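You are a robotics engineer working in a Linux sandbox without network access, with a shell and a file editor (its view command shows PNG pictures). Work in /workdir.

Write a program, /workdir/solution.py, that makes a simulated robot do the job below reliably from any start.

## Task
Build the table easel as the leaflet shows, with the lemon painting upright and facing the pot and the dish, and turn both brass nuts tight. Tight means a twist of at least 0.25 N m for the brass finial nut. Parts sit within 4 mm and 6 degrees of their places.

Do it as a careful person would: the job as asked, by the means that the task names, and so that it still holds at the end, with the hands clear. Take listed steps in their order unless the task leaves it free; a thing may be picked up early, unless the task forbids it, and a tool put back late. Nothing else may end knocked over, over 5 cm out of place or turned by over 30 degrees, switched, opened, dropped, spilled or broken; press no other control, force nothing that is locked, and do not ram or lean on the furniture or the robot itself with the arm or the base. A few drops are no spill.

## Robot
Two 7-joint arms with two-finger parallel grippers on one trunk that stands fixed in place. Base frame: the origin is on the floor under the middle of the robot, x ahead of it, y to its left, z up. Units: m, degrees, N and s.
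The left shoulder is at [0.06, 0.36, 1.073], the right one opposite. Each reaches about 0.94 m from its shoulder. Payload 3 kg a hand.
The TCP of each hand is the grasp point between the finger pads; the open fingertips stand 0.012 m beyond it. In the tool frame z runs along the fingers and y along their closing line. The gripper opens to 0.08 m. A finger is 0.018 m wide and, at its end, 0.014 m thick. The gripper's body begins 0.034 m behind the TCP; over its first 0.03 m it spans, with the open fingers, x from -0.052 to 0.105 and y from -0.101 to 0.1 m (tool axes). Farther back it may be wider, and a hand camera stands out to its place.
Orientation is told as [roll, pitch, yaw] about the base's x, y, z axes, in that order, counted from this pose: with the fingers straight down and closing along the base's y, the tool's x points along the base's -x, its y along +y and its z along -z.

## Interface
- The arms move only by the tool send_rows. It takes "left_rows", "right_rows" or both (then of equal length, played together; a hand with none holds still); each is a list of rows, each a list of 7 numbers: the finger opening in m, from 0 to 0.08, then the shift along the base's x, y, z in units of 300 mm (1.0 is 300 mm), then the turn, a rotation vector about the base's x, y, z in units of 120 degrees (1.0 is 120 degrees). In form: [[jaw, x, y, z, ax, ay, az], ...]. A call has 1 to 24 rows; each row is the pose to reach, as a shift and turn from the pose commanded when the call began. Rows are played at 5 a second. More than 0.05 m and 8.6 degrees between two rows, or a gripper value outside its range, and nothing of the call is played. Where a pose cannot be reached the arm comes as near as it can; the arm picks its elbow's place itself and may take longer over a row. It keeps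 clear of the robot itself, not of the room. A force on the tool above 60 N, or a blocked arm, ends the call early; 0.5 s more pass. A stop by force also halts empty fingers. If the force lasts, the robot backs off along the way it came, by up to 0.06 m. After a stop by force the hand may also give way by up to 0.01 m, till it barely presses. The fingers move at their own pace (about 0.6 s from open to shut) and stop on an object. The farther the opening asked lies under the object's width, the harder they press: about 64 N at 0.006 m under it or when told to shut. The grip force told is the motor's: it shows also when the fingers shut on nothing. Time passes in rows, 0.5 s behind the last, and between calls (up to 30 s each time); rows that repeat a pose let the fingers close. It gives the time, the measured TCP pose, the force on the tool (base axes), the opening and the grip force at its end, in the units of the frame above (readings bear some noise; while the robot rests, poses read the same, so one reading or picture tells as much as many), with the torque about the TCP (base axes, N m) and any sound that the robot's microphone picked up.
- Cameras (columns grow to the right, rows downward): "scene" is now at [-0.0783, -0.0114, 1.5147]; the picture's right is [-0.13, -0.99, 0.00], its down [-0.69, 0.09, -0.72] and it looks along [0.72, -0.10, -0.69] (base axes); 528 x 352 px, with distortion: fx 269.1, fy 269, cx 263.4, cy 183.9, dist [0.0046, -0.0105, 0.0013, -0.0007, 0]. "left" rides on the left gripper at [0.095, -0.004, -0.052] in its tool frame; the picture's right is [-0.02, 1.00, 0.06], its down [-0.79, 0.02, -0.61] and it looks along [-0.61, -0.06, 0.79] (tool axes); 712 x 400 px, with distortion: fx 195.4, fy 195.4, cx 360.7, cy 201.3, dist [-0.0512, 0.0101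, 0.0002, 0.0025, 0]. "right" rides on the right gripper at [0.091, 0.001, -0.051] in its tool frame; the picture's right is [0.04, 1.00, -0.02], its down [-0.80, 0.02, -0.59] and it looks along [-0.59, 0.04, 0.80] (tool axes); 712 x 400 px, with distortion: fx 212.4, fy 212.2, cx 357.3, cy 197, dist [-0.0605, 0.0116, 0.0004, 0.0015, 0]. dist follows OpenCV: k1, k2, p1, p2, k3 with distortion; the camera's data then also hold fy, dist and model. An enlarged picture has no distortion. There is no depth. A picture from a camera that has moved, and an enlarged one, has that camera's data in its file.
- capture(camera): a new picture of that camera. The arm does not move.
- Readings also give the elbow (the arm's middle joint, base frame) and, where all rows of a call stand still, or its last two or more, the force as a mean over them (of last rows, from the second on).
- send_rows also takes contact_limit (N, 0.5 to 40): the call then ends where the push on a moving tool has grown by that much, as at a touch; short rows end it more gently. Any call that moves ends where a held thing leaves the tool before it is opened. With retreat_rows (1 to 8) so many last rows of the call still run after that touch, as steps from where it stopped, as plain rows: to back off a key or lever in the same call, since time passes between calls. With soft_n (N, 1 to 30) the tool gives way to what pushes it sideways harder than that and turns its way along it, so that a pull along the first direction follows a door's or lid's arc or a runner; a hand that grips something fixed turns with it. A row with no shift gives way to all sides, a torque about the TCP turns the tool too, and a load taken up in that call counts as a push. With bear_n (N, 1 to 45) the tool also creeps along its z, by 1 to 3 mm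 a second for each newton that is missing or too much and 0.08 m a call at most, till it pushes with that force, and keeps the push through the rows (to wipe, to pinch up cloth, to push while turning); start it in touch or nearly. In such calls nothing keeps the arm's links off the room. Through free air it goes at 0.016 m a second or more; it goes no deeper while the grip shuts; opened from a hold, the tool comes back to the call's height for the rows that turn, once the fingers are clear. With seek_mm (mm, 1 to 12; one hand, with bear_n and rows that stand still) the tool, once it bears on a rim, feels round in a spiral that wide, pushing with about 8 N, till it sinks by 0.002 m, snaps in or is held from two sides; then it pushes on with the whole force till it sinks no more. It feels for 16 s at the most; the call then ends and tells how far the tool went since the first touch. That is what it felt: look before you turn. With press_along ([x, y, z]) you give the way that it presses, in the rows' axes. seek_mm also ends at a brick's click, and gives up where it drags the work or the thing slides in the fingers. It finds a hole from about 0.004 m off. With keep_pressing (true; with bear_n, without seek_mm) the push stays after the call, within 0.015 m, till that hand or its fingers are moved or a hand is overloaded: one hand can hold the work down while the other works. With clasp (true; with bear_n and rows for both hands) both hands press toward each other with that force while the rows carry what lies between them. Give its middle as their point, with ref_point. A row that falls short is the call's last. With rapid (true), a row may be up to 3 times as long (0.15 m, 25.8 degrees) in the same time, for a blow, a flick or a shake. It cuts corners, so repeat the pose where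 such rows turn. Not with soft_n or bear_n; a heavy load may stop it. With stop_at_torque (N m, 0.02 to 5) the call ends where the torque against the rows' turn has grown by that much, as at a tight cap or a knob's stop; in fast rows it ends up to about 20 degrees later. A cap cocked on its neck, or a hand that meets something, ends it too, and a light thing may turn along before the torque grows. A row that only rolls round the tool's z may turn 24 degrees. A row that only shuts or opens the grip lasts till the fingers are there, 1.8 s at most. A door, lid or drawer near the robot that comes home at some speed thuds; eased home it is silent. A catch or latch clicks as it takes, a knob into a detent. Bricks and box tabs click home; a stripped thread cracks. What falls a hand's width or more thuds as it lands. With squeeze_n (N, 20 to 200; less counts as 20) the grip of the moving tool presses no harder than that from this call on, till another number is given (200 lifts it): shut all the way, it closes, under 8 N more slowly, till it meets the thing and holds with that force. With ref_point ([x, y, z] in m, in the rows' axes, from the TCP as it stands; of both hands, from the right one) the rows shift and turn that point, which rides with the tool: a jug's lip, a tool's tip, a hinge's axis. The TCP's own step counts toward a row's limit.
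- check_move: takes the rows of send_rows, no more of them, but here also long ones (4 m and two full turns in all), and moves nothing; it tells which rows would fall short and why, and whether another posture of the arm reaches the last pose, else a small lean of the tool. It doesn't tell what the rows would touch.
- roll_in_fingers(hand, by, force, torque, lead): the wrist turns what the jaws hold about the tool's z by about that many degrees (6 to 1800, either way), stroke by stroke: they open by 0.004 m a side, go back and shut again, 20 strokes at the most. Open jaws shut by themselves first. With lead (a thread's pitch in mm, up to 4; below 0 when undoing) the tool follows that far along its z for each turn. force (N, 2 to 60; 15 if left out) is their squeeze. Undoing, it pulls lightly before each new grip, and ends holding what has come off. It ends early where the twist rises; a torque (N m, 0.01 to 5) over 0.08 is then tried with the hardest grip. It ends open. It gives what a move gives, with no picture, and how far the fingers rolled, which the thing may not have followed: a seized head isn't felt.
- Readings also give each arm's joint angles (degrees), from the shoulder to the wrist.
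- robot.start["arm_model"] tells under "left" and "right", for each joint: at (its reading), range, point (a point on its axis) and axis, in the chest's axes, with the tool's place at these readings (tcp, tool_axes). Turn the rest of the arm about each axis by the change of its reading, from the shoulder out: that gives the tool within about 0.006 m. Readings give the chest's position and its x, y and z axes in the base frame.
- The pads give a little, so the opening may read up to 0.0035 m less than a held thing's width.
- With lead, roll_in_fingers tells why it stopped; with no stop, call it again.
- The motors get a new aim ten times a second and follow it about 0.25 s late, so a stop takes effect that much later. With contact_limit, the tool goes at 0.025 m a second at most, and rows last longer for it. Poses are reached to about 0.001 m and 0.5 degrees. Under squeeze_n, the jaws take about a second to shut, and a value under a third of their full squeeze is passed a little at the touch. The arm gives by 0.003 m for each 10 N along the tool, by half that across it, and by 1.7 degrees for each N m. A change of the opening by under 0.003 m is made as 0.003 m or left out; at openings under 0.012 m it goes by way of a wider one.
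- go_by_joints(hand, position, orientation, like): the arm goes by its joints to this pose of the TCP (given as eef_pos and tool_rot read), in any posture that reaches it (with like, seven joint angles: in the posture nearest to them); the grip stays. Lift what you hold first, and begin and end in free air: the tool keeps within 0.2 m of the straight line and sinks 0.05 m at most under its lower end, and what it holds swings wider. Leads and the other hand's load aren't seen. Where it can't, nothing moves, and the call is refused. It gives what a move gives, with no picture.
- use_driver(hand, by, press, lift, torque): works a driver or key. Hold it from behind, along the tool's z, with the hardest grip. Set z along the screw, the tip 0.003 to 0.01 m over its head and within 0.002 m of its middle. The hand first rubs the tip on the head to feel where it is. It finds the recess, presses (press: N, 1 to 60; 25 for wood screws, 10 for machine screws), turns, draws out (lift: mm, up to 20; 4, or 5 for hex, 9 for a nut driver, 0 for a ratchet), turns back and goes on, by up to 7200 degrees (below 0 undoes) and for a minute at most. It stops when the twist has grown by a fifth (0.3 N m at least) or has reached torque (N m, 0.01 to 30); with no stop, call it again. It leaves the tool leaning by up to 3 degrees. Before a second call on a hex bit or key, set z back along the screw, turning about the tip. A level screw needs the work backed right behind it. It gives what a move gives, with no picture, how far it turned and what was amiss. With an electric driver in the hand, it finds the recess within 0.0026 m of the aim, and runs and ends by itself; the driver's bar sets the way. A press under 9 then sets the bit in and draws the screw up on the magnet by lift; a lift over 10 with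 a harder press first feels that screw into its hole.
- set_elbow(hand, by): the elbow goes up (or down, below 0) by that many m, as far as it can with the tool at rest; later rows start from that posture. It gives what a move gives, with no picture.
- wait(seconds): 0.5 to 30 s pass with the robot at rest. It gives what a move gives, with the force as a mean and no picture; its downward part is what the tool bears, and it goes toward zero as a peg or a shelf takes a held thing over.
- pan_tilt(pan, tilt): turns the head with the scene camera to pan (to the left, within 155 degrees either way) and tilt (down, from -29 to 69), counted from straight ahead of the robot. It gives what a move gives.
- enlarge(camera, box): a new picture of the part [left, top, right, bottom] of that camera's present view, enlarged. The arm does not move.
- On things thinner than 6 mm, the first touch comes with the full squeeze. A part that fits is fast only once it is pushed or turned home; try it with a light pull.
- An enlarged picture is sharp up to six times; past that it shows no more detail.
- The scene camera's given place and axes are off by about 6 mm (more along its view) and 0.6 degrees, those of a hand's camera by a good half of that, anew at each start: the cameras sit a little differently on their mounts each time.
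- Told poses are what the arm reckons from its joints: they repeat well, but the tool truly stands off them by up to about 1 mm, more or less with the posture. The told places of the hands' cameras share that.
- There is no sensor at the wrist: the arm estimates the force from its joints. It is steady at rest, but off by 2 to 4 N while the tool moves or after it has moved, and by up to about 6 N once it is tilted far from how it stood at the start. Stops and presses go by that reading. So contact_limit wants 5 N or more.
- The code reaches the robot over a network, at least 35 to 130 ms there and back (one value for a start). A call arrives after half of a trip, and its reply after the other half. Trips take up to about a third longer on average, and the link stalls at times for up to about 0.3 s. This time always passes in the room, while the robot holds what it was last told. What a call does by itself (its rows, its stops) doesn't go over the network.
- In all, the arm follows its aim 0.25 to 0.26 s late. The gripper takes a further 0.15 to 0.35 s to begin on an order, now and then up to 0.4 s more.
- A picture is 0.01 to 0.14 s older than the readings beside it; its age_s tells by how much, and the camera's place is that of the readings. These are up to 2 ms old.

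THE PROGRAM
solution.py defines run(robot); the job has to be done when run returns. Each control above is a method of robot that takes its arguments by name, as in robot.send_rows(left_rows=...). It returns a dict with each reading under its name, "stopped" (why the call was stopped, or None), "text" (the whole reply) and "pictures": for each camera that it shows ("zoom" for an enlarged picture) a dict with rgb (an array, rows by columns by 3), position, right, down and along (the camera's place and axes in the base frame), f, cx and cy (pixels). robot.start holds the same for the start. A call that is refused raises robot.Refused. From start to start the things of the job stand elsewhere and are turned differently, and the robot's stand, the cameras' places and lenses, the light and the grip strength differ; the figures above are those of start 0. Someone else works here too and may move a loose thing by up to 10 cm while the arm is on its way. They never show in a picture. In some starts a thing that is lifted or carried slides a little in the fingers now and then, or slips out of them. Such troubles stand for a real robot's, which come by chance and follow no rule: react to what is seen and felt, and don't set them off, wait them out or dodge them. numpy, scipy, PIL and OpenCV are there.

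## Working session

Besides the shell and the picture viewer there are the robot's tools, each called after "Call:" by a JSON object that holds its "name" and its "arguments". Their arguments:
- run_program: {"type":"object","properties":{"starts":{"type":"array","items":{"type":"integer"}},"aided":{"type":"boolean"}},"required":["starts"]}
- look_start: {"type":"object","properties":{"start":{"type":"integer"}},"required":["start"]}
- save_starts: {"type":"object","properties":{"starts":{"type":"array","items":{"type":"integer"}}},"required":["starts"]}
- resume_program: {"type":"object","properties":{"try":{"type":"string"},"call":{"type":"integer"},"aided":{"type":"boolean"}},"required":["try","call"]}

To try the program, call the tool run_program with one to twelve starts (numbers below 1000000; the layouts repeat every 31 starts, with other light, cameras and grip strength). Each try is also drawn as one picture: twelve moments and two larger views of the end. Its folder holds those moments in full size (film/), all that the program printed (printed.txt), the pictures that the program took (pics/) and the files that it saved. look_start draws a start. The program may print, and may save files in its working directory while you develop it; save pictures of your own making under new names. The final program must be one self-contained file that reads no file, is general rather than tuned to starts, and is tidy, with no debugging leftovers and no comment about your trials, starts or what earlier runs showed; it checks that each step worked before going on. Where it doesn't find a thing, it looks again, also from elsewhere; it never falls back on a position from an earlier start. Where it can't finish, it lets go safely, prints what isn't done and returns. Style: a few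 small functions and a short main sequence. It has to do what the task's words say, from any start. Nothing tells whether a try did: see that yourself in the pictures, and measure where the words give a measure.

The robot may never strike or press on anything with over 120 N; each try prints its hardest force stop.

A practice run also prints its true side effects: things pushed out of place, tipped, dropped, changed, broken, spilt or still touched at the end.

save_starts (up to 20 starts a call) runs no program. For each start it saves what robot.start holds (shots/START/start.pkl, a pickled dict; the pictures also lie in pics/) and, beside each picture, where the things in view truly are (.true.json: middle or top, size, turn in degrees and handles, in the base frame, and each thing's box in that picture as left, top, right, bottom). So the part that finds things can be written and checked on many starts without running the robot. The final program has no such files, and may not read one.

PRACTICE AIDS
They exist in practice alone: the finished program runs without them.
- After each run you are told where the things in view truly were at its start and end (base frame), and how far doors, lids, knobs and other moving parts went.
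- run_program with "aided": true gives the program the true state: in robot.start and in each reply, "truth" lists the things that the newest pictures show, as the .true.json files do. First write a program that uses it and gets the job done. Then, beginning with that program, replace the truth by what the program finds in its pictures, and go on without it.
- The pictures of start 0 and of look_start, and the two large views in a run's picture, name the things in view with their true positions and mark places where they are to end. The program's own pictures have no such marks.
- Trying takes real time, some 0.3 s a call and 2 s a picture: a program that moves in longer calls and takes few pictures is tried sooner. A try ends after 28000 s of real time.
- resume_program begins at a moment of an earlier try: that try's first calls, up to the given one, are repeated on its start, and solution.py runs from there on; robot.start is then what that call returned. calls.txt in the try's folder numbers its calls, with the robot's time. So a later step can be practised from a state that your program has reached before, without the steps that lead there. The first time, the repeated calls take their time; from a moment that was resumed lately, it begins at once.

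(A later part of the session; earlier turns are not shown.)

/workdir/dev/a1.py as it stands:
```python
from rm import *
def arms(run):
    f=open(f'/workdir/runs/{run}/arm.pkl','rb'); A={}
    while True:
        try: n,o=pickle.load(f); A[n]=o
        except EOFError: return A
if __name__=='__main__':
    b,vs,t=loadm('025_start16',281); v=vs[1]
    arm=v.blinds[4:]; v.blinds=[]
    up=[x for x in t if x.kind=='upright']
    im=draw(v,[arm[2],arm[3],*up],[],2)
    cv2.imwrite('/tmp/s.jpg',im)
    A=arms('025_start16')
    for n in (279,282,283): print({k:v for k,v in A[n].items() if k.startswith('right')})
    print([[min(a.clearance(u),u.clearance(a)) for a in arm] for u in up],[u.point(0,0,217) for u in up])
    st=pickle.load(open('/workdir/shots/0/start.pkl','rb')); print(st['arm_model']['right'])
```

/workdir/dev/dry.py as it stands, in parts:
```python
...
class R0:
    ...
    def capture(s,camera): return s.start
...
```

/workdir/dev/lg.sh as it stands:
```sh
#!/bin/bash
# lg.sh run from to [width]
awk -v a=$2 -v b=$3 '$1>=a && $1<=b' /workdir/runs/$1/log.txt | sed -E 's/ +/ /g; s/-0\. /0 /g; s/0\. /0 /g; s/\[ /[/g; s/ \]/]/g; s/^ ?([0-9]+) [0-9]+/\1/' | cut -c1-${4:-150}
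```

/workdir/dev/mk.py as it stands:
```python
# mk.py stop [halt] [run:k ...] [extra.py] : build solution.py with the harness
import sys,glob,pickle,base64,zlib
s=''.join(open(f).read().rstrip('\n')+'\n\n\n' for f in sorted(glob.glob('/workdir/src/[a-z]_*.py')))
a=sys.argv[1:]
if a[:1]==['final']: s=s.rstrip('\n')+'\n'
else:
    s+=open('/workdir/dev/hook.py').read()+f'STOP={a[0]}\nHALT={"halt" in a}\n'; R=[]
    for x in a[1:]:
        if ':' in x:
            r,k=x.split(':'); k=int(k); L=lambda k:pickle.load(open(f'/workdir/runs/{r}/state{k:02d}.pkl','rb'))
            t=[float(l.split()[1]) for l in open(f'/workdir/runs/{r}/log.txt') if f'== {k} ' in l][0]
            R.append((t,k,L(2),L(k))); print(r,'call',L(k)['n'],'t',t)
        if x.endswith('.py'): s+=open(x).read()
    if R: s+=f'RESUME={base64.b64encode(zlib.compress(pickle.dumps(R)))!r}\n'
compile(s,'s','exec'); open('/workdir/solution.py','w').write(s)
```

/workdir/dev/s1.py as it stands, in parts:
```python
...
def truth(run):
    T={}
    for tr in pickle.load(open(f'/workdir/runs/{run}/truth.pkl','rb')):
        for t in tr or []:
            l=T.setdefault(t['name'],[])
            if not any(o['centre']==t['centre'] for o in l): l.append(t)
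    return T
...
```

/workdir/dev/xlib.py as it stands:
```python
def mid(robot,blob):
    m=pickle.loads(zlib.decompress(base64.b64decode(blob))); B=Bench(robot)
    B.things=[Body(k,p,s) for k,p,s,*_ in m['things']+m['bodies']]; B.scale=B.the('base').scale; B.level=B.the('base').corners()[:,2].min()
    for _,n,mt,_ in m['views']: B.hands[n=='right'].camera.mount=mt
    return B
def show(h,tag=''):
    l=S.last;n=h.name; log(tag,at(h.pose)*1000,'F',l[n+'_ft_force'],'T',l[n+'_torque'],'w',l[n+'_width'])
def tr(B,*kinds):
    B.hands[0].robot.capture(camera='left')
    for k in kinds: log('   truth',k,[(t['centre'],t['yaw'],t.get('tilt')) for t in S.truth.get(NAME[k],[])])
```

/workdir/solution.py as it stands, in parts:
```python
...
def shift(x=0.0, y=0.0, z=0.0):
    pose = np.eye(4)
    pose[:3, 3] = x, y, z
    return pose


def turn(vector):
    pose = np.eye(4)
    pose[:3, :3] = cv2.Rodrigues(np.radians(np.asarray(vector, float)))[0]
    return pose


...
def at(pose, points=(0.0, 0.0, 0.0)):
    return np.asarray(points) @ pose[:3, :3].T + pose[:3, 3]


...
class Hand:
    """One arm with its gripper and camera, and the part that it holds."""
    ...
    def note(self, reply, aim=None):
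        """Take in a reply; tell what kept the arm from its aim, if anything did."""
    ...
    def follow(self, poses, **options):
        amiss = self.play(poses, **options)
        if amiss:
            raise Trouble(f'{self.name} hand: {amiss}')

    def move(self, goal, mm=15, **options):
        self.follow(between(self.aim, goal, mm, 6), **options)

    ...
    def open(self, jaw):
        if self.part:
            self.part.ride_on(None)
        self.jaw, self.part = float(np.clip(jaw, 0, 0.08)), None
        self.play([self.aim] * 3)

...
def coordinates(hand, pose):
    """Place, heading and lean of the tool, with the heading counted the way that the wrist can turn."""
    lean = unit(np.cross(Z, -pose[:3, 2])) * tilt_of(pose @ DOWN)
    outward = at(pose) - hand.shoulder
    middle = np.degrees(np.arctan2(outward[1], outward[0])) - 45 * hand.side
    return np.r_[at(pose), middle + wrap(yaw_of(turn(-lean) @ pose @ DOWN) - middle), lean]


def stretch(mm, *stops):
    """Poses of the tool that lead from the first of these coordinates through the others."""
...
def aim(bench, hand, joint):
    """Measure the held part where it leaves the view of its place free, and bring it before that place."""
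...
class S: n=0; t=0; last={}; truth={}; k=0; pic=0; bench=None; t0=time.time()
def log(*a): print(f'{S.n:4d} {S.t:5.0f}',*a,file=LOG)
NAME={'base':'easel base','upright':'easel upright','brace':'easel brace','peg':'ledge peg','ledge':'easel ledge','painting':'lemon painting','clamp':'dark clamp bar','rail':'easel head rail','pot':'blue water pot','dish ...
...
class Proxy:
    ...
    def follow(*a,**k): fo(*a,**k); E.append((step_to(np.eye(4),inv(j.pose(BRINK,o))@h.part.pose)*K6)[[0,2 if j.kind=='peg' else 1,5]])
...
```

```bash
cd /workdir/dev && python -c "
from a1 import *
for r,h,ns in (('036_start128','right',range(76,93)),('036_start125','right',range(30,36)),('036_start129','left',range(44,49))):
    A=arms(r); print(r,*[(n,round(A[n][h+'_width']*1e3,1),round(A[n][h+'_eef_pos'][2],3),round(A[n][h+'_grasp_force'])) for n in ns if n in A])
"; ./lg.sh 036_start129 40 47; cat > /tmp/x.py <<'E'
def run(robot):
    r=Proxy(robot); h=Hand(r,'right'); S.last=dict(robot.start); h.jaw=.034
    def ny():
        r.capture(camera='right'); t=min(S.truth[NAME['nut']],key=lambda t:np.linalg.norm(at(h.pose)-t['centre'])); return t['yaw'],S.truth[NAME['base']][0]['yaw']
    ny(); log(S.truth[NAME['nut']])
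    def back(): h.open(.034); h.follow(stretch(coordinates(h,h.aim),np.r_[at(h.aim),120,0,0,0],5))
    def steps(tag,n=20,d=5,rows=3):
        T=[]
        for _ in range(n): h.follow([h.aim@turn(Z*d)]*rows); T.append(h.torque[2])
        log(tag,f'{np.mean(T[1:]):.2f} {np.std(T[1:]):.2f}',h.width,S.last['right_grasp_force'],ny())
    back(); steps('open')
    back(); h.open(0); steps('shut')
    back(); h.move(shift(0,0,-.002)@h.aim); h.open(0); steps('deeper')
    back(); h.move(shift(0,0,.005)@h.aim); h.open(0); steps('higher')
    back(); h.move(shift(0,0,-.003)@h.aim); h.open(0); h.follow([h.aim@turn(Z*22*i) for i in range(1,7)]); log('fast',h.torque,ny())
    back(); o=r.roll_in_fingers(hand='right',by=360,force=15,lead=1.0,torque=.5); h.note(o); log(ny())
    back(); steps('open')
    back(); h.open(0); steps('rev',8,-4); 
E
python mk.py 99; cat xlib.py /tmp/x.py >> ../solution.py; grep roll ../runs/036_start130/calls.txt
```

```text
036_start128 (76, 15.4, 0.925, 36) (77, 4.3, 0.964, 36) (78, 4.3, 0.972, 36) (79, 4.3, 0.972, 36) (82, 4.3, 0.988, 36) (83, 4.3, 0.988, 36) (88, 4.3, 0.99, 36) (89, 4.3, 0.973, 36) (90, 4.3, 0.973, 36) (91, 4.3, 0.973, 36) (92, 4.3, 0.971, 36)
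036_start125 (30, 42.8, 0.798, 0) (31, 42.8, 0.753, 0) (32, 21.4, 0.753, 64) (33, 21.4, 0.792, 65) (34, 0.0, 0.793, 50) (35, 0.0, 0.793, 49)
036_start129 (44, 36.0, 0.817, 0) (45, 36.0, 0.772, 0) (46, 15.4, 0.772, 34) (47, 0.0, 0.775, 27) (48, 36.0, 0.775, 0)
43 meas | bas [-0.4 1.1 0 0 0 0] a99T[0.5 1. 1.]t0
45 feel left False short [-0.5 -0.1 0.1] F [-1.2, 0.5, 1.8]
46 grip left base 15.4/16.2 [-4.1 -59.1 8.9] [14.4 -0.1 0.1 0] 34.3
47 > send_rows stopped in row 11 (left hand): the held thing left the tool
47 !! TROUBLE the base slipped out of the fingers ['attempt', 'slide_base', 'follow', 'play']
47 free_hands
763 1453.4 s roll_in_fingers
764 1515.0 s roll_in_fingers
765 1576.6 s roll_in_fingers
837 1752.8 s roll_in_fingers
838 1815.0 s roll_in_fingers
839 1875.0 s roll_in_fingers
```

Call:
{"name": "resume_program", "arguments": {"try": "036_start130", "call": 765, "aided": true}}

```text
start 130: the program ran to its end; ended at 1782 s after 144 calls; force stops 0; side effects: easel nut is still touched; picture: runs/038_start130/film.png
truly, at the start (base frame, m): easel base middle [0.782, 0.079, 0.76], turned -90.0 degrees; easel upright middle [0.854, -0.08, 0.856], turned 86.0 degrees; easel brace middle [0.799, -0.077, 0.79], turned -94.0 degrees; ledge peg middle [0.585, 0.035, 0.751], turned -104.0 degrees; easel upright middle [0.851, -0.134, 0.856], turned 86.0 degrees; easel brace middle [0.795, -0.13, 0.79], turned -94.0 degrees; ledge peg middle [0.62, -0.106, 0.751], turned -120.0 degrees; easel ledge middle [0.682, 0.255, 0.755], turned 3.0 degrees; lemon painting middle [0.598, 0.356, 0.793], turned 103.0 degrees; dark clamp bar middle [0.757, 0.336, 0.754], turned 19.0 degrees; easel head rail middle [0.78, 0.441, 0.753], turned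 2.0 degrees; blue water pot middle [0.709, -0.232, 0.766], turned 23.0 degrees; white paint dish middle [0.715, -0.089, 0.756], turned 3.0 degrees; brass finial nut middle [0.843, -0.264, 0.753], turned -94.0 degrees; brass finial nut middle [0.644, -0.284, 0.753], turned -129.0 degrees; slotted block middle [0.598, 0.356, 0.757], turned -77.0 degrees
truly, at the end (base frame, m): easel base middle [0.639, -0.024, 0.76], turned -105.0 degrees; easel upright middle [0.647, -0.1, 0.856], turned -105.0 degrees; easel brace middle [0.678, -0.109, 0.787], turned -105.0 degrees; ledge peg middle [0.676, 0.04, 0.822], turned -103.0 degrees; easel upright middle [0.681, 0.039, 0.856], turned -103.0 degrees; easel brace middle [0.715, 0.03, 0.786], turned -105.0 degrees; ledge peg middle [0.641, -0.099, 0.822], turned -105.0 degrees; easel ledge middle [0.663, -0.03, 0.833], turned 76.0 degrees; lemon painting middle [0.664, -0.03, 0.873], turned -104.0 degrees; dark clamp bar middle [0.665, -0.03, 0.917], turned -103.0 degrees; easel head rail middle [0.665, -0.03, 0.946], turned -102.0 degrees; blue water pot middle [0.709, -0.232, 0.766], turned 23.0 degrees; white paint dish middle [0.739, -0.32, 0.756], turned 2.0 degrees; brass finial nut middle [0.843, -0.264, 0.753], turned -94.0 degrees; brass finial nut middle [0.681, 0.04, 0.958], turned 67.0 degrees; parts block middle [0.819, -0.106, 0.761], turned -93.0 degrees
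```

```bash
cd /workdir && cut -c1-520 runs/038_start130/log.txt
```

```text
   2     0 [{'name': 'brass finial nut', 'centre': [0.843, -0.264, 0.753], 'size': [0.023, 0.022, 0.012], 'yaw': -94.0, 'tilt': 0, 'foot_top_z': [0.747, 0.76]}, {'name': 'brass finial nut', 'centre': [0.678, 0.041, 0.958], 'size': [0.023, 0.022, 0.012], 'yaw': 87.0, 'tilt': 0, 'foot_top_z': [0.952, 0.964]}]
  25  1605 open 0.03 0.08 0.0342 0.0 (87.0, -104.0)
  49  1637 shut 0.31 0.08 0.0218 35.0 (69.0, -104.0)
  74  1669 deeper 0.28 0.13 0.0218 34.9 (64.0, -104.0)
  99  1703 higher 0.28 0.09 0.0214 35.4 (60.0, -106.0)
 105  1713 fast [-0.18, -0.31, 0.29] (60.0, -106.0)
 108  1736    > roll_in_fingers fingers rolled: 136.0 | strokes: 3 | stopped: the twist at the wrist rose to the torque asked for
 109  1736 (62.0, -105.0)
 132  1766 open 0.04 0.08 0.0355 0.2 (62.0, -105.0)
 144  1782 rev -0.21 0.17 0.0218 35.1 (67.0, -105.0)
```

```bash
cd /workdir; wc -l src/*; cat src/a_geom.py src/b_shape.py src/c_parts.py
```

```text
   87 src/a_geom.py
   72 src/b_shape.py
   52 src/c_parts.py
  245 src/d_fit.py
   86 src/e_find.py
  174 src/f_hand.py
  109 src/g_plan.py
  209 src/h_bench.py
  199 src/i_handle.py
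  357 src/j_joint.py
   58 src/k_main.py
 1648 total
"""Build the table easel of the leaflet with a two-armed robot.

Every part is found by fitting a model of its edges to the cameras' pictures, measured
again in the fingers just before it is set in, and looked at once more after it is let go.
Lengths are in m and angles in degrees; only the part models are drawn in mm.
"""
import itertools
from collections import namedtuple
from contextlib import suppress
from functools import cached_property, partial

import cv2
import numpy as np
from scipy.spatial.transform import Rotation

MM = 0.001
X, Y, Z = np.eye(3)


# ---------------------------------------------------------------- poses (4 x 4 matrices)

def unit(v):
    return v / np.maximum(np.linalg.norm(v, axis=-1, keepdims=True), 1e-12)


def wrap(angle):
    return (angle + 180) % 360 - 180


def shift(x=0.0, y=0.0, z=0.0):
    pose = np.eye(4)
    pose[:3, 3] = x, y, z
    return pose


def turn(vector):
    pose = np.eye(4)
    pose[:3, :3] = cv2.Rodrigues(np.radians(np.asarray(vector, float)))[0]
    return pose


def turn_of(pose):
    return Rotation.from_matrix(pose[:3, :3]).as_rotvec(degrees=True)


def inv(pose):
    return np.linalg.inv(pose)


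def at(pose, points=(0.0, 0.0, 0.0)):
    return np.asarray(points) @ pose[:3, :3].T + pose[:3, 3]


def yaw_of(pose):
    return np.degrees(np.arctan2(pose[1, 0], pose[0, 0]))


def tilt_of(pose):
    return np.degrees(np.arccos(np.clip(pose[2, 2], -1, 1)))


def upright_at(point, yaw):
    return shift(*point) @ turn(Z * yaw)


def moved(pose, step, pivot=None):
    """The pose shifted by step[:3] and turned by step[3:] about the pivot, in base axes."""
    pivot = at(pose) if pivot is None else pivot
    return shift(*(pivot + step[:3])) @ turn(step[3:]) @ shift(*-pivot) @ pose


def step_to(start, goal):
    return np.r_[at(goal) - at(start), turn_of(goal @ inv(start))]


def apart(a, b, mm, degrees):
    """How many times this distance or this angle two poses differ by."""
    step = step_to(a, b)
    return max(np.linalg.norm(step[:3]) / (mm * MM), np.linalg.norm(step[3:]) / degrees)


def between(start, goal, mm, degrees):
    """The straight way to the goal, in steps of at most this size."""
    count = int(apart(start, goal, mm, degrees)) + 1
    return [moved(start, step_to(start, goal) * (i + 1) / count) for i in range(count)]


# ---------------------------------------------------------------- part models

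def rect(width, depth, x=0.0, y=0.0):
    return np.array([[1, -1], [1, 1], [-1, 1], [-1, -1]]) * [width / 2, depth / 2] + [x, y]


def disc(diameter, x=0.0, y=0.0, sides=None):
    angle = np.linspace(0, 2 * np.pi, sides or (40 if diameter > 12 else 20), endpoint=False)
    return np.c_[np.cos(angle), np.sin(angle)] * diameter / 2 + [x, y]


class Shape:
    """Convex solids, and points on their edges with the normals of the faces that meet there."""
    ACROSS = {'z': np.array([X, Y, Z]), 'x': np.array([Y, Z, X]), 'y': np.array([Z, X, Y])}

    def __init__(self):
        self.edges = np.zeros((0, 14))
        self.solids = []
        self.corners = np.zeros((0, 3))

    @cached_property
    def middle(self):
        return (self.corners.min(0) + self.corners.max(0)) / 2

    @cached_property
    def radius(self):
        return np.linalg.norm(self.corners - self.middle, axis=1).max()

    @cached_property
    def wire(self):
        return np.vstack([self.corners, self.edges[::2, :3]])

    def edge(self, a, b, normal1, normal2, bevel=0.0, smooth=False):
        length = np.linalg.norm(b - a)
        count = 1 if length < 4.5 else int(np.clip(length / 2, 3, 40))
        points = a + np.outer((np.arange(count) + 1) / (count + 1), b - a)
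        rest = np.r_[unit(b - a), normal1, normal2, bevel, smooth]
        self.edges = np.vstack([self.edges, np.c_[points, np.tile(rest, (count, 1))]])

    def solid(self, outline, low, high, axis='z', bevel=0.0, rims=(True, True)):
        """Add a convex, anticlockwise outline drawn out along an axis."""
        frame = self.ACROSS[axis]
        foot, top = (np.c_[outline, np.full(len(outline), h)] @ frame for h in (low, high))
        sides = unit(np.cross(foot - np.roll(foot, 1, axis=0), frame[2]))
        normals, offsets = np.vstack([sides, -frame[2], frame[2]]), np.r_[(sides * foot).sum(1), -low, high]
        self.edges = self.edges[(self.edges[:, :3] @ normals.T - offsets).max(1) > 0.01]
        for i, side in enumerate(sides):
            self.edge(foot[i - 1], top[i - 1], sides[i - 1], side, bevel, len(outline) > 8)
            for wanted, ring, normal in zip(rims, (foot, top), (-frame[2], frame[2])):
                if wanted:
                    self.edge(ring[i - 1], ring[i], side, normal, bevel)
        self.solids.append((normals, offsets))
        self.corners = np.vstack([self.corners, foot, top])
        return self

    def holes(self, outlines, level, axis='z', facing=1):
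        """Add the mouths of holes in a face."""
        frame = self.ACROSS[axis]
        for outline in outlines:
            ring = np.c_[outline, np.full(len(outline), level)] @ frame
            for i in range(len(ring)):
                self.edge(ring[i - 1], ring[i], facing * frame[2], facing * frame[2])
        return self

    def known_by(self, *lines):
        """Keep only these level lines as edges."""
        self.edges = self.edges[:0]
        for a, b in lines:
            self.edge(a, b, Z, Z)
        return self


SPAN = 75          # from the middle of the base to each upright
ROW = 25           # the uprights' row on the base
POST = 195         # an upright without its stud
PEG_LEVEL = 73     # the cross hole above an upright's foot
SLOT = 60.9        # the middle of a brace's slot on the base
WEB = 17           # the wood between the base's two recesses, as the fingers meet it
RECESS = {'pot': (-34, -59), 'dish': (30, -59)}
BRACE_OUTLINE = np.array([[-27.5, 0], [27.5, 0], [27.5, 10], [-13.5, 40], [-27.5, 40]])


def pair(outline, spacing=SPAN):
    return [outline + [side * spacing, 0] for side in (-1, 1)]


def bar(length, width, height, holes):
    return Shape().solid(rect(length, width), 0, height).holes(holes, height)


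SHAPES = {
    'base': Shape().solid(rect(210, 190), -26, 0).holes(
        pair(rect(16.6, 16.6, 0, ROW)) + pair(rect(12.6, 38.7, 0, SLOT))
        + [disc(43.2, *RECESS['pot']), disc(53.2, *RECESS['dish'])], 0),
    'upright': Shape().solid(rect(15.85, 15.85), 0, POST, bevel=0.8).solid(disc(6), POST, 217, rims=(False, False))
    .holes([disc(8.1, PEG_LEVEL)], 8, 'y').holes([disc(8.1, PEG_LEVEL)], -8, 'y', -1),
    'brace': Shape().solid(BRACE_OUTLINE, -6, 6, 'x', 0.8).solid(rect(12, 38), -10, 0, rims=(True, False)),
    'peg': Shape().solid(rect(19.6, 22, 0, -11), -4, 4, bevel=0.6).solid(disc(7.6), 0, 25.4, 'y', rims=(False, False))
    .solid(disc(5.4), 25.4, 26.5, 'y', rims=(False, True)),
    'ledge': bar(200, 44, 16, pair(rect(17.4, 17.4)) + [rect(125.3, 8.8)]),
    'clamp': bar(190, 30, 15, pair(rect(17.4, 17.4))),
    'rail': bar(184, 24, 13, pair(disc(7.2))),
    'painting': bar(123, 8, 88, []),
    'nut': Shape().solid(disc(23.6), 0, 13).holes([disc(6.3)], 13),
    'pot': Shape().solid(disc(42), 0, 40).holes([disc(36)], 40),
    'dish': Shape().solid(disc(52), 0, 18).holes([disc(46)], 18),
    'rack': bar(100, 116, 30, []),
    'stand': bar(80, 50, 20, []),
    'leaflet': Shape().solid([[-15, 0], [190, 0], [140, 290]], -245, 245, 'x').known_by((-210 * X, 210 * X)),
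    'table': Shape().solid(rect(650, 1200, 325, 600), -25, 0).solid(rect(800, 300, -390, 1115), 0, 1000)
    .known_by((0 * X, 400 * X), (0 * Y, 400 * Y)),
    'finger': Shape().solid(rect(18, 14.5, 0, 7.25), -7, 12)
    .solid([[9, -34], [26, -34], [26, -18], [14.5, 0], [3, -7]], -9, 9, 'x'),
    'gripper': Shape().solid([[-34, -21], [-34, 21], [-90, 33], [-157, 33], [-157, -33], [-90, -33]], -105, 105, 'y')
    .solid(rect(35, 34, -37.5), -81, -43).solid([[-46, 98], [-68, 113], [-85, 88], [-61, 73]], -22, 22, 'y')
    .solid([[-68, 83], [-80, 88], [-106, 30], [-94, 26]], -12, 12, 'y').solid(disc(106, sides=8), -262, -108),
    'forearm': Shape().solid(disc(106, sides=8), -60, 130, 'y').solid([[-58, 0], [130, 0], [90, 300], [-58, 300]], -52, 52, 'x'),
}
ROUND, SQUARE = range(0, 360, 30), range(0, 360, 90)
# The turns that leave a thing as it was.
ALIKE = {**dict.fromkeys(SHAPES, (0,)), **dict.fromkeys(('nut', 'pot', 'dish'), ROUND),
         **dict.fromkeys(('upright', 'ledge', 'clamp', 'rail', 'rack', 'stand'), (0, 180))}
```

```bash
cd /workdir; cat src/f_hand.py src/g_plan.py
```

```text
# ---------------------------------------------------------------- the robot

DOWN = np.diag([-1.0, 1.0, -1.0, 1.0])
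UPPER_ARM, FOREARM = 0.3266, 0.3928
STRETCH = 0.706    # from the shoulder to the wrist, at most
TWIST = 158        # of the last joint, either way from the middle of its range
OVERBEND = 13      # of the wrist, past straight
FLANGE = 0.207     # from the TCP back to the wrist's height
TIP = 0.012        # of the fingers, beyond the TCP
EMPTY = 0.002      # the opening of fingers that hold nothing, at most
ARM_GAP = 0.025    # kept between the two arms


class Trouble(Exception):
    """A step did not work."""


def tool_pose(point, heading=0.0, lean=(0.0, 0.0, 0.0)):
    """Fingers down and turned to the heading, then leant by a level rotation vector."""
    return shift(*point) @ turn(lean) @ turn(Z * heading) @ DOWN


class Camera:
    """A camera on the head or on a hand, and how it truly sits on its mount."""

    def __init__(self, robot, name, carrier=lambda: np.eye(4)):
        self.robot, self.name, self.carrier, self.mount = robot, name, carrier, np.eye(4)
        self.lens = robot.capture(camera=name)['pictures'][name]
        self.offset = inv(carrier()) @ View(self.lens, self).told

    def zoom(self, points, margin, blinds):
        """An enlarged picture round these points."""
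        local = at(inv(self.carrier() @ self.offset @ self.mount), np.atleast_2d(points))
        depth = np.maximum(local[:, 2:], 0.03)
        flat = np.clip(np.vstack([(local[:, :2] + sign * margin) / depth for sign in (-1, 1)]), -1.6, 1.6)
        square = (flat ** 2).sum(1, keepdims=True)
        k1, k2 = self.lens['dist'][:2]
        pixels = flat * (1 + k1 * square + k2 * square ** 2) * self.lens['f'] + [self.lens['cx'], self.lens['cy']]
        size = np.array(self.lens['rgb'].shape[1::-1]) - 1
        low, high = np.clip(pixels.min(0), 0, size), np.clip(pixels.max(0), 0, size)
        half = size / 2 * np.clip(((high - low) / size).max(), 1 / 6, 1)
        middle = np.clip((low + high) / 2, half, size - half)
        reply = self.robot.enlarge(camera=self.name, box=np.r_[middle - half, middle + half].tolist())
        return View(reply['pictures']['zoom'], self, blinds)


class Hand:
    """One arm with its gripper and camera, and the part that it holds."""

    def __init__(self, robot, name):
        self.robot, self.name = robot, name
        self.side = 1 if name == 'left' else -1
        self.shoulder = np.array([0.06, 0.36 * self.side, 1.073])
        self.home = tool_pose([0.54, 0.33 * self.side, 1.18])
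        self.jaw, self.part, self.other = 0.08, None, None
        self.note(robot.start)
        self.camera = Camera(robot, name, lambda: self.pose)

    @property
    def grip(self):
        return inv(self.part.offset)

    @cached_property
    def at_home(self):
        return self.bodies(self.home, 0.08)

    def wrist(self, poses):
        """For poses of the tool: the wrist's place, and the last joint's turn from the middle of its range."""
        across, along = poses[..., :3, 0], poses[..., :3, 2]
        flange = poses[..., :3, 3] - FLANGE * along
        back = unit(np.cross(np.cross(along, self.shoulder - 0.25 * Z - flange), along))
        twist = np.degrees(np.arctan2((np.cross(across, back) * along).sum(-1), (across * back).sum(-1)))
        return flange + 0.088 * back, wrap(self.side * twist + 45)

    def elbow(self, wrist):
        reach = wrist - self.shoulder
        length = np.linalg.norm(reach, axis=-1, keepdims=True)
        along = (UPPER_ARM ** 2 - FOREARM ** 2 + length ** 2) / (2 * length)
        rise = np.sqrt(np.maximum(UPPER_ARM ** 2 - along ** 2, 0))
        return self.shoulder + along * unit(reach) + rise * unit(Z - unit(reach) * unit(reach)[..., 2:])

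    def strain(self, poses):
        """How awkward poses are for the arm; infinite where it can't reach them or its elbow nears the wall."""
        wrist, twist = self.wrist(poses)
        elbow = self.elbow(wrist)
        to_flange = unit(poses[..., :3, 3] - FLANGE * poses[..., :3, 2] - wrist)
        bend = np.degrees(np.arcsin((unit(wrist - elbow) * to_flange).sum(-1).clip(-1, 1)))
        spare = np.min([(STRETCH - np.linalg.norm(wrist - self.shoulder, axis=-1)) / 0.04,
                        (TWIST - abs(twist)) / 40, (bend + OVERBEND) / 25], axis=0)
        lean = np.degrees(np.arccos(np.clip(-poses[..., 2, 2], -1, 1)))
        tucked_in = elbow[..., 1] + 0.0008 * lean < 0.368 + 0.25 * np.maximum(elbow[..., 0] - 0.12, 0)
        crossing = np.maximum(-self.side * wrist[..., 1] - 0.03, 0)
        strain = (lean / 30) ** 2 + 2 * (1 - spare).clip(0) ** 2 + abs(twist - 30) / 400 + (crossing / 0.1) ** 2
        return np.where((spare > 0) & (lean < 67) & tucked_in, strain, np.inf)

    def bodies(self, pose=None, width=None):
        """Fingers, gripper and forearm, as they stand or as they would."""
        pose, width = self.pose if pose is None else pose, self.width if width is None else width
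        wrist, _ = self.wrist(pose)
        along = unit(self.elbow(wrist) - wrist)
        inward = self.side * unit(np.cross(wrist - at(pose), pose[:3, 2]))
        forearm = shift(*wrist)
        forearm[:3, 0] = unit(np.cross(inward, along))
        forearm[:3, 1:3] = np.c_[np.cross(along, forearm[:3, 0]), along]
        fingers = [Body('finger', pose @ turn(Z * angle) @ shift(0, width / 2), MM) for angle in (0, 180)]
        return [*fingers, Body('gripper', pose, MM), Body('forearm', forearm, MM)]

    def note(self, reply, aim=None):
        """Take in a reply; tell what kept the arm from its aim, if anything did."""
        position, (roll, pitch, yaw), self.joints, self.width, self.force, self.torque = (
            reply[f'{self.name}_{key}'] for key in ('eef_pos', 'tool_rot', 'joint angles', 'width', 'ft_force', 'torque'))
        self.pose = shift(*position) @ turn(Z * yaw) @ turn(Y * pitch) @ turn(X * roll) @ DOWN
        amiss = reply.get('stopped') or ('out of reach' if 'as far as the arm can' in reply.get('text', '') else None)
        self.aim = self.pose if amiss or aim is None else aim
        if self.part and self.width < EMPTY:
            raise Trouble(f'the {self.part.kind} slipped out of the fingers')
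        return amiss

    def play(self, poses, **options):
        for first in range(0, len(poses), 24):
            batch = poses[first:first + 24]
            rows = [[self.jaw, *step_to(self.aim, pose) / np.repeat([0.3, 120], 3)] for pose in batch]
            reply = self.robot.send_rows(**{self.name + '_rows': np.array(rows).tolist()}, **options)
            amiss = self.note(reply, None if 'bear_n' in options else batch[-1])
            if amiss:
                return amiss
        return None

    def follow(self, poses, **options):
        amiss = self.play(poses, **options)
        if amiss:
            raise Trouble(f'{self.name} hand: {amiss}')

    def swing(self, pose):
        """Go a short way by the joints, into the posture with the elbow up and the arm not wound."""
        wrist, twist = self.wrist(pose)
        x, y, _ = wrist - self.shoulder
        like = np.array(self.joints, float)
        like[::2] = -self.side * np.degrees(np.arctan2(y, x)), 0, 0, twist - 45
        angles = Rotation.from_matrix((pose @ DOWN)[:3, :3]).as_euler('xyz', degrees=True)
        try:
            amiss = self.note(self.robot.go_by_joints(
                hand=self.name, position=at(pose).tolist(), orientation=angles.tolist(), like=like.tolist()), pose)
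        except self.robot.Refused:
            amiss = self.play(between(self.aim, pose, 30, 6))
        if amiss:
            raise Trouble(f'{self.name} hand: {amiss}')

    def move(self, goal, mm=15, **options):
        self.follow(between(self.aim, goal, mm, 6), **options)

    def feel(self, goal, newtons=7):
        """Go gently toward the pose; tell if something was touched on the way."""
        return bool(self.play(between(self.aim, goal, 2, 2), contact_limit=newtons))

    def ease_up(self):
        """Stop pressing down."""
        for _ in range(5):
            if self.force[2] > 7:
                self.play([shift(0, 0, 0.45 * MM * self.force[2]) @ self.aim] * 3)
                self.aim = self.pose

    def open(self, jaw):
        if self.part:
            self.part.ride_on(None)
        self.jaw, self.part = float(np.clip(jaw, 0, 0.08)), None
        self.play([self.aim] * 3)

    def shut_on(self, part, width):
        self.open(0)
        if not max(width - 4 * MM, EMPTY) < self.width < width + 2 * MM:
            raise Trouble(f'the fingers missed the {part.kind}')
        self.part = part
        part.ride_on(self)
# ---------------------------------------------------------------- planning

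BAR_GRIPS = (0, 180), [(x, 0, z) for x in (0, 15, -15, 30, -30, 45, -45) for z in (14.3, 17.3)]
# For each kind: the tool's headings on it and the places of the TCP, best first.
GRIPS = {
    'base': ((90, 270), [(-4.5, -59, 9)]),
    'upright': (SQUARE, [(0, 0, 186), (0, 0, 165)]),
    'brace': (SQUARE, [(0, 13, 17.3), (0, 8, 18), (0, 18, 17), (0, 0, 24), (0, -12, 33)]),
    'peg': (SQUARE, [(0, y, z) for y in (-15, 2) for z in (10, 11.8, 12.4, 13)]),
    'ledge': BAR_GRIPS, 'clamp': BAR_GRIPS, 'rail': BAR_GRIPS,
    'painting': ((0, 180), [(x, 0, 85) for x in (0, 15, -15)]),
    'nut': (ROUND, [(0, 0, 14.3), (0, 0, 17.3)]),
    'pot': (ROUND, [(0, 0, 34)]),
    'dish': (ROUND, [(0, 0, 20), (0, 0, 23)]),
}
BACK = shift(0, 0, -0.045)    # where the hand pauses before and after a grip, in its own frame
LIFT = shift(0, 0, 0.04)
UNWEIGHT = shift(0, 0, 0.002)
HAIR = 0.6 * MM
Hold = namedtuple('Hold', 'cost hand grip pose')


def grips_of(part, suits=lambda grip: True):
    """Poses of the tool in the part's frame, and how little each is liked."""
    headings, places = GRIPS[part.kind]
    options = [(shift(*np.multiply(place, part.scale)) @ turn(Z * heading) @ turn(Y * lean) @ DOWN, 0.1 * rank)
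               for rank, place in enumerate(places) for heading in headings for lean in range(-65, 66, 5)]
    options = [(grip, dislike) for grip, dislike in options
               if suits(grip) and abs(at(inv(grip), part.shape.middle * part.scale)[1]) < 5 * MM
               and not Body('gripper', part.pose @ grip, MM).nears(part, HAIR)]
    return tuple(map(np.array, zip(*options)))


def width_of(part, grip):
    return (WEB if part.kind == 'base' else np.ptp(part.shape.corners @ grip[:3, 1])) * part.scale


class Site:
    """The poses that a part may have at one place, its way out of there, and what stands around."""

    def __init__(self, pose, obstacles, turns=(0,), way=LIFT):
        self.poses = np.array([pose @ turn(Z * angle) for angle in turns])
        self.obstacles = sorted(obstacles, key=lambda body: np.linalg.norm(body.middle() - at(pose)))
        self.way, self.known = way, {}

    def allows(self, hand, tool, width, room):
        key = hand, round(width, 3), room, (tool.round(4) + 0).tobytes()
            poses = np.array([tool, tool @ BACK, self.way @ tool])
            self.known[key] = np.isfinite(hand.strain(poses)).all() and all(
                clear(arm[:2], self.obstacles, HAIR) and clear(arm[2:], self.obstacles, room + HAIR)
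                and clear(arm, hand.other.at_home, ARM_GAP + 2 * room)
                for arm in (hand.bodies(pose, width + 2 * room) for pose in poses))


def best_hold(hands, part, grips, first, second):
    """The easiest hand and grip that suit both sites, with the part's pose at the second; or None."""
    grips, dislike = grips
    costs = np.array([[dislike + tight + hand.strain(first.poses[0] @ grips) + hand.strain(second.poses[:, None] @ grips)
                       for hand in hands] for tight in (0, 1.5)])
    order = np.argsort(costs, axis=None)[:np.isfinite(costs).sum()]
    for tight, index, variant, number in zip(*np.unravel_index(order, costs.shape)):
        hand, grip, pose = hands[index], grips[number], second.poses[variant]
        sizes = width_of(part, grip), 2 * MM if tight else 6 * MM
        if first.allows(hand, first.poses[0] @ grip, *sizes) and second.allows(hand, pose @ grip, *sizes):
            return Hold(costs[tight, index, variant, number], hand, grip, pose)
    return None


def coordinates(hand, pose):
    """Place, heading and lean of the tool, with the heading counted the way that the wrist can turn."""
    lean = unit(np.cross(Z, -pose[:3, 2])) * tilt_of(pose @ DOWN)
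    outward = at(pose) - hand.shoulder
    middle = np.degrees(np.arctan2(outward[1], outward[0])) - 45 * hand.side
    return np.r_[at(pose), middle + wrap(yaw_of(turn(-lean) @ pose @ DOWN) - middle), lean]


def stretch(start, end, mm):
    """Poses of the tool that lead from one set of coordinates to another."""
    change = end - start
    count = np.ceil(max(np.linalg.norm(change[:3]) / (mm * MM), (abs(change[3]) + np.linalg.norm(change[4:])) / 8))
    return [tool_pose(stop[:3], stop[3], stop[4:]) for stop in np.linspace(start, end, int(count) + 1)[1:]]


def route(hand, goal, obstacles):
    """Legs that take the hand and its load up, in, across, out and down to the goal, clear of everything; or None."""
    def loaded(pose):
        load = [hand.part.copy(pose @ inv(hand.grip))] if hand.part else []
        return hand.bodies(pose, max(hand.width, hand.jaw)) + load

    def free(poses, gap):
        return all(clear(bodies, obstacles, gap) and clear(bodies, other_arm, gap + ARM_GAP) for bodies in map(loaded, poses))

    ends, other_arm = np.array([coordinates(hand, hand.aim), coordinates(hand, goal)]), hand.other.bodies()
    shapes = itertools.product(np.arange(0, 0.5, 0.04), (0, 0.1, 0.3, 0.6), (0.08, 0))
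    for rise, pull, plumb in sorted(shapes, key=np.array([3, 1, 0]).dot):
        vias, overs = ends.copy(), ends.copy()
        vias[:, :2] += pull * ([0.56, 0.28 * hand.side] - ends[:, :2])
        vias[:, 2] = np.maximum(ends[:, 2], ends[:, 2].min() + rise)
        vias[:, 4:] *= 1 - pull
        overs[:, 2] = np.minimum(ends[:, 2] + plumb, vias[:, 2])
        stops = [ends[0], overs[0], *vias, overs[1], ends[1]]
        up, inward, across, outward, down = map(stretch, stops, stops[1:], (25, 30, 40, 30, 25))
        if (np.isfinite(hand.strain(np.array([*across, *outward, *down, goal]))).all()
                and free([tool_pose(vias[0, :3], vias[0, 3], vias[0, 4:]), *across], 0.018)
                and free(inward + outward, 0.005) and free(up + down, 0)):
            return up, inward, across, outward, [*down, goal]
    return None
```

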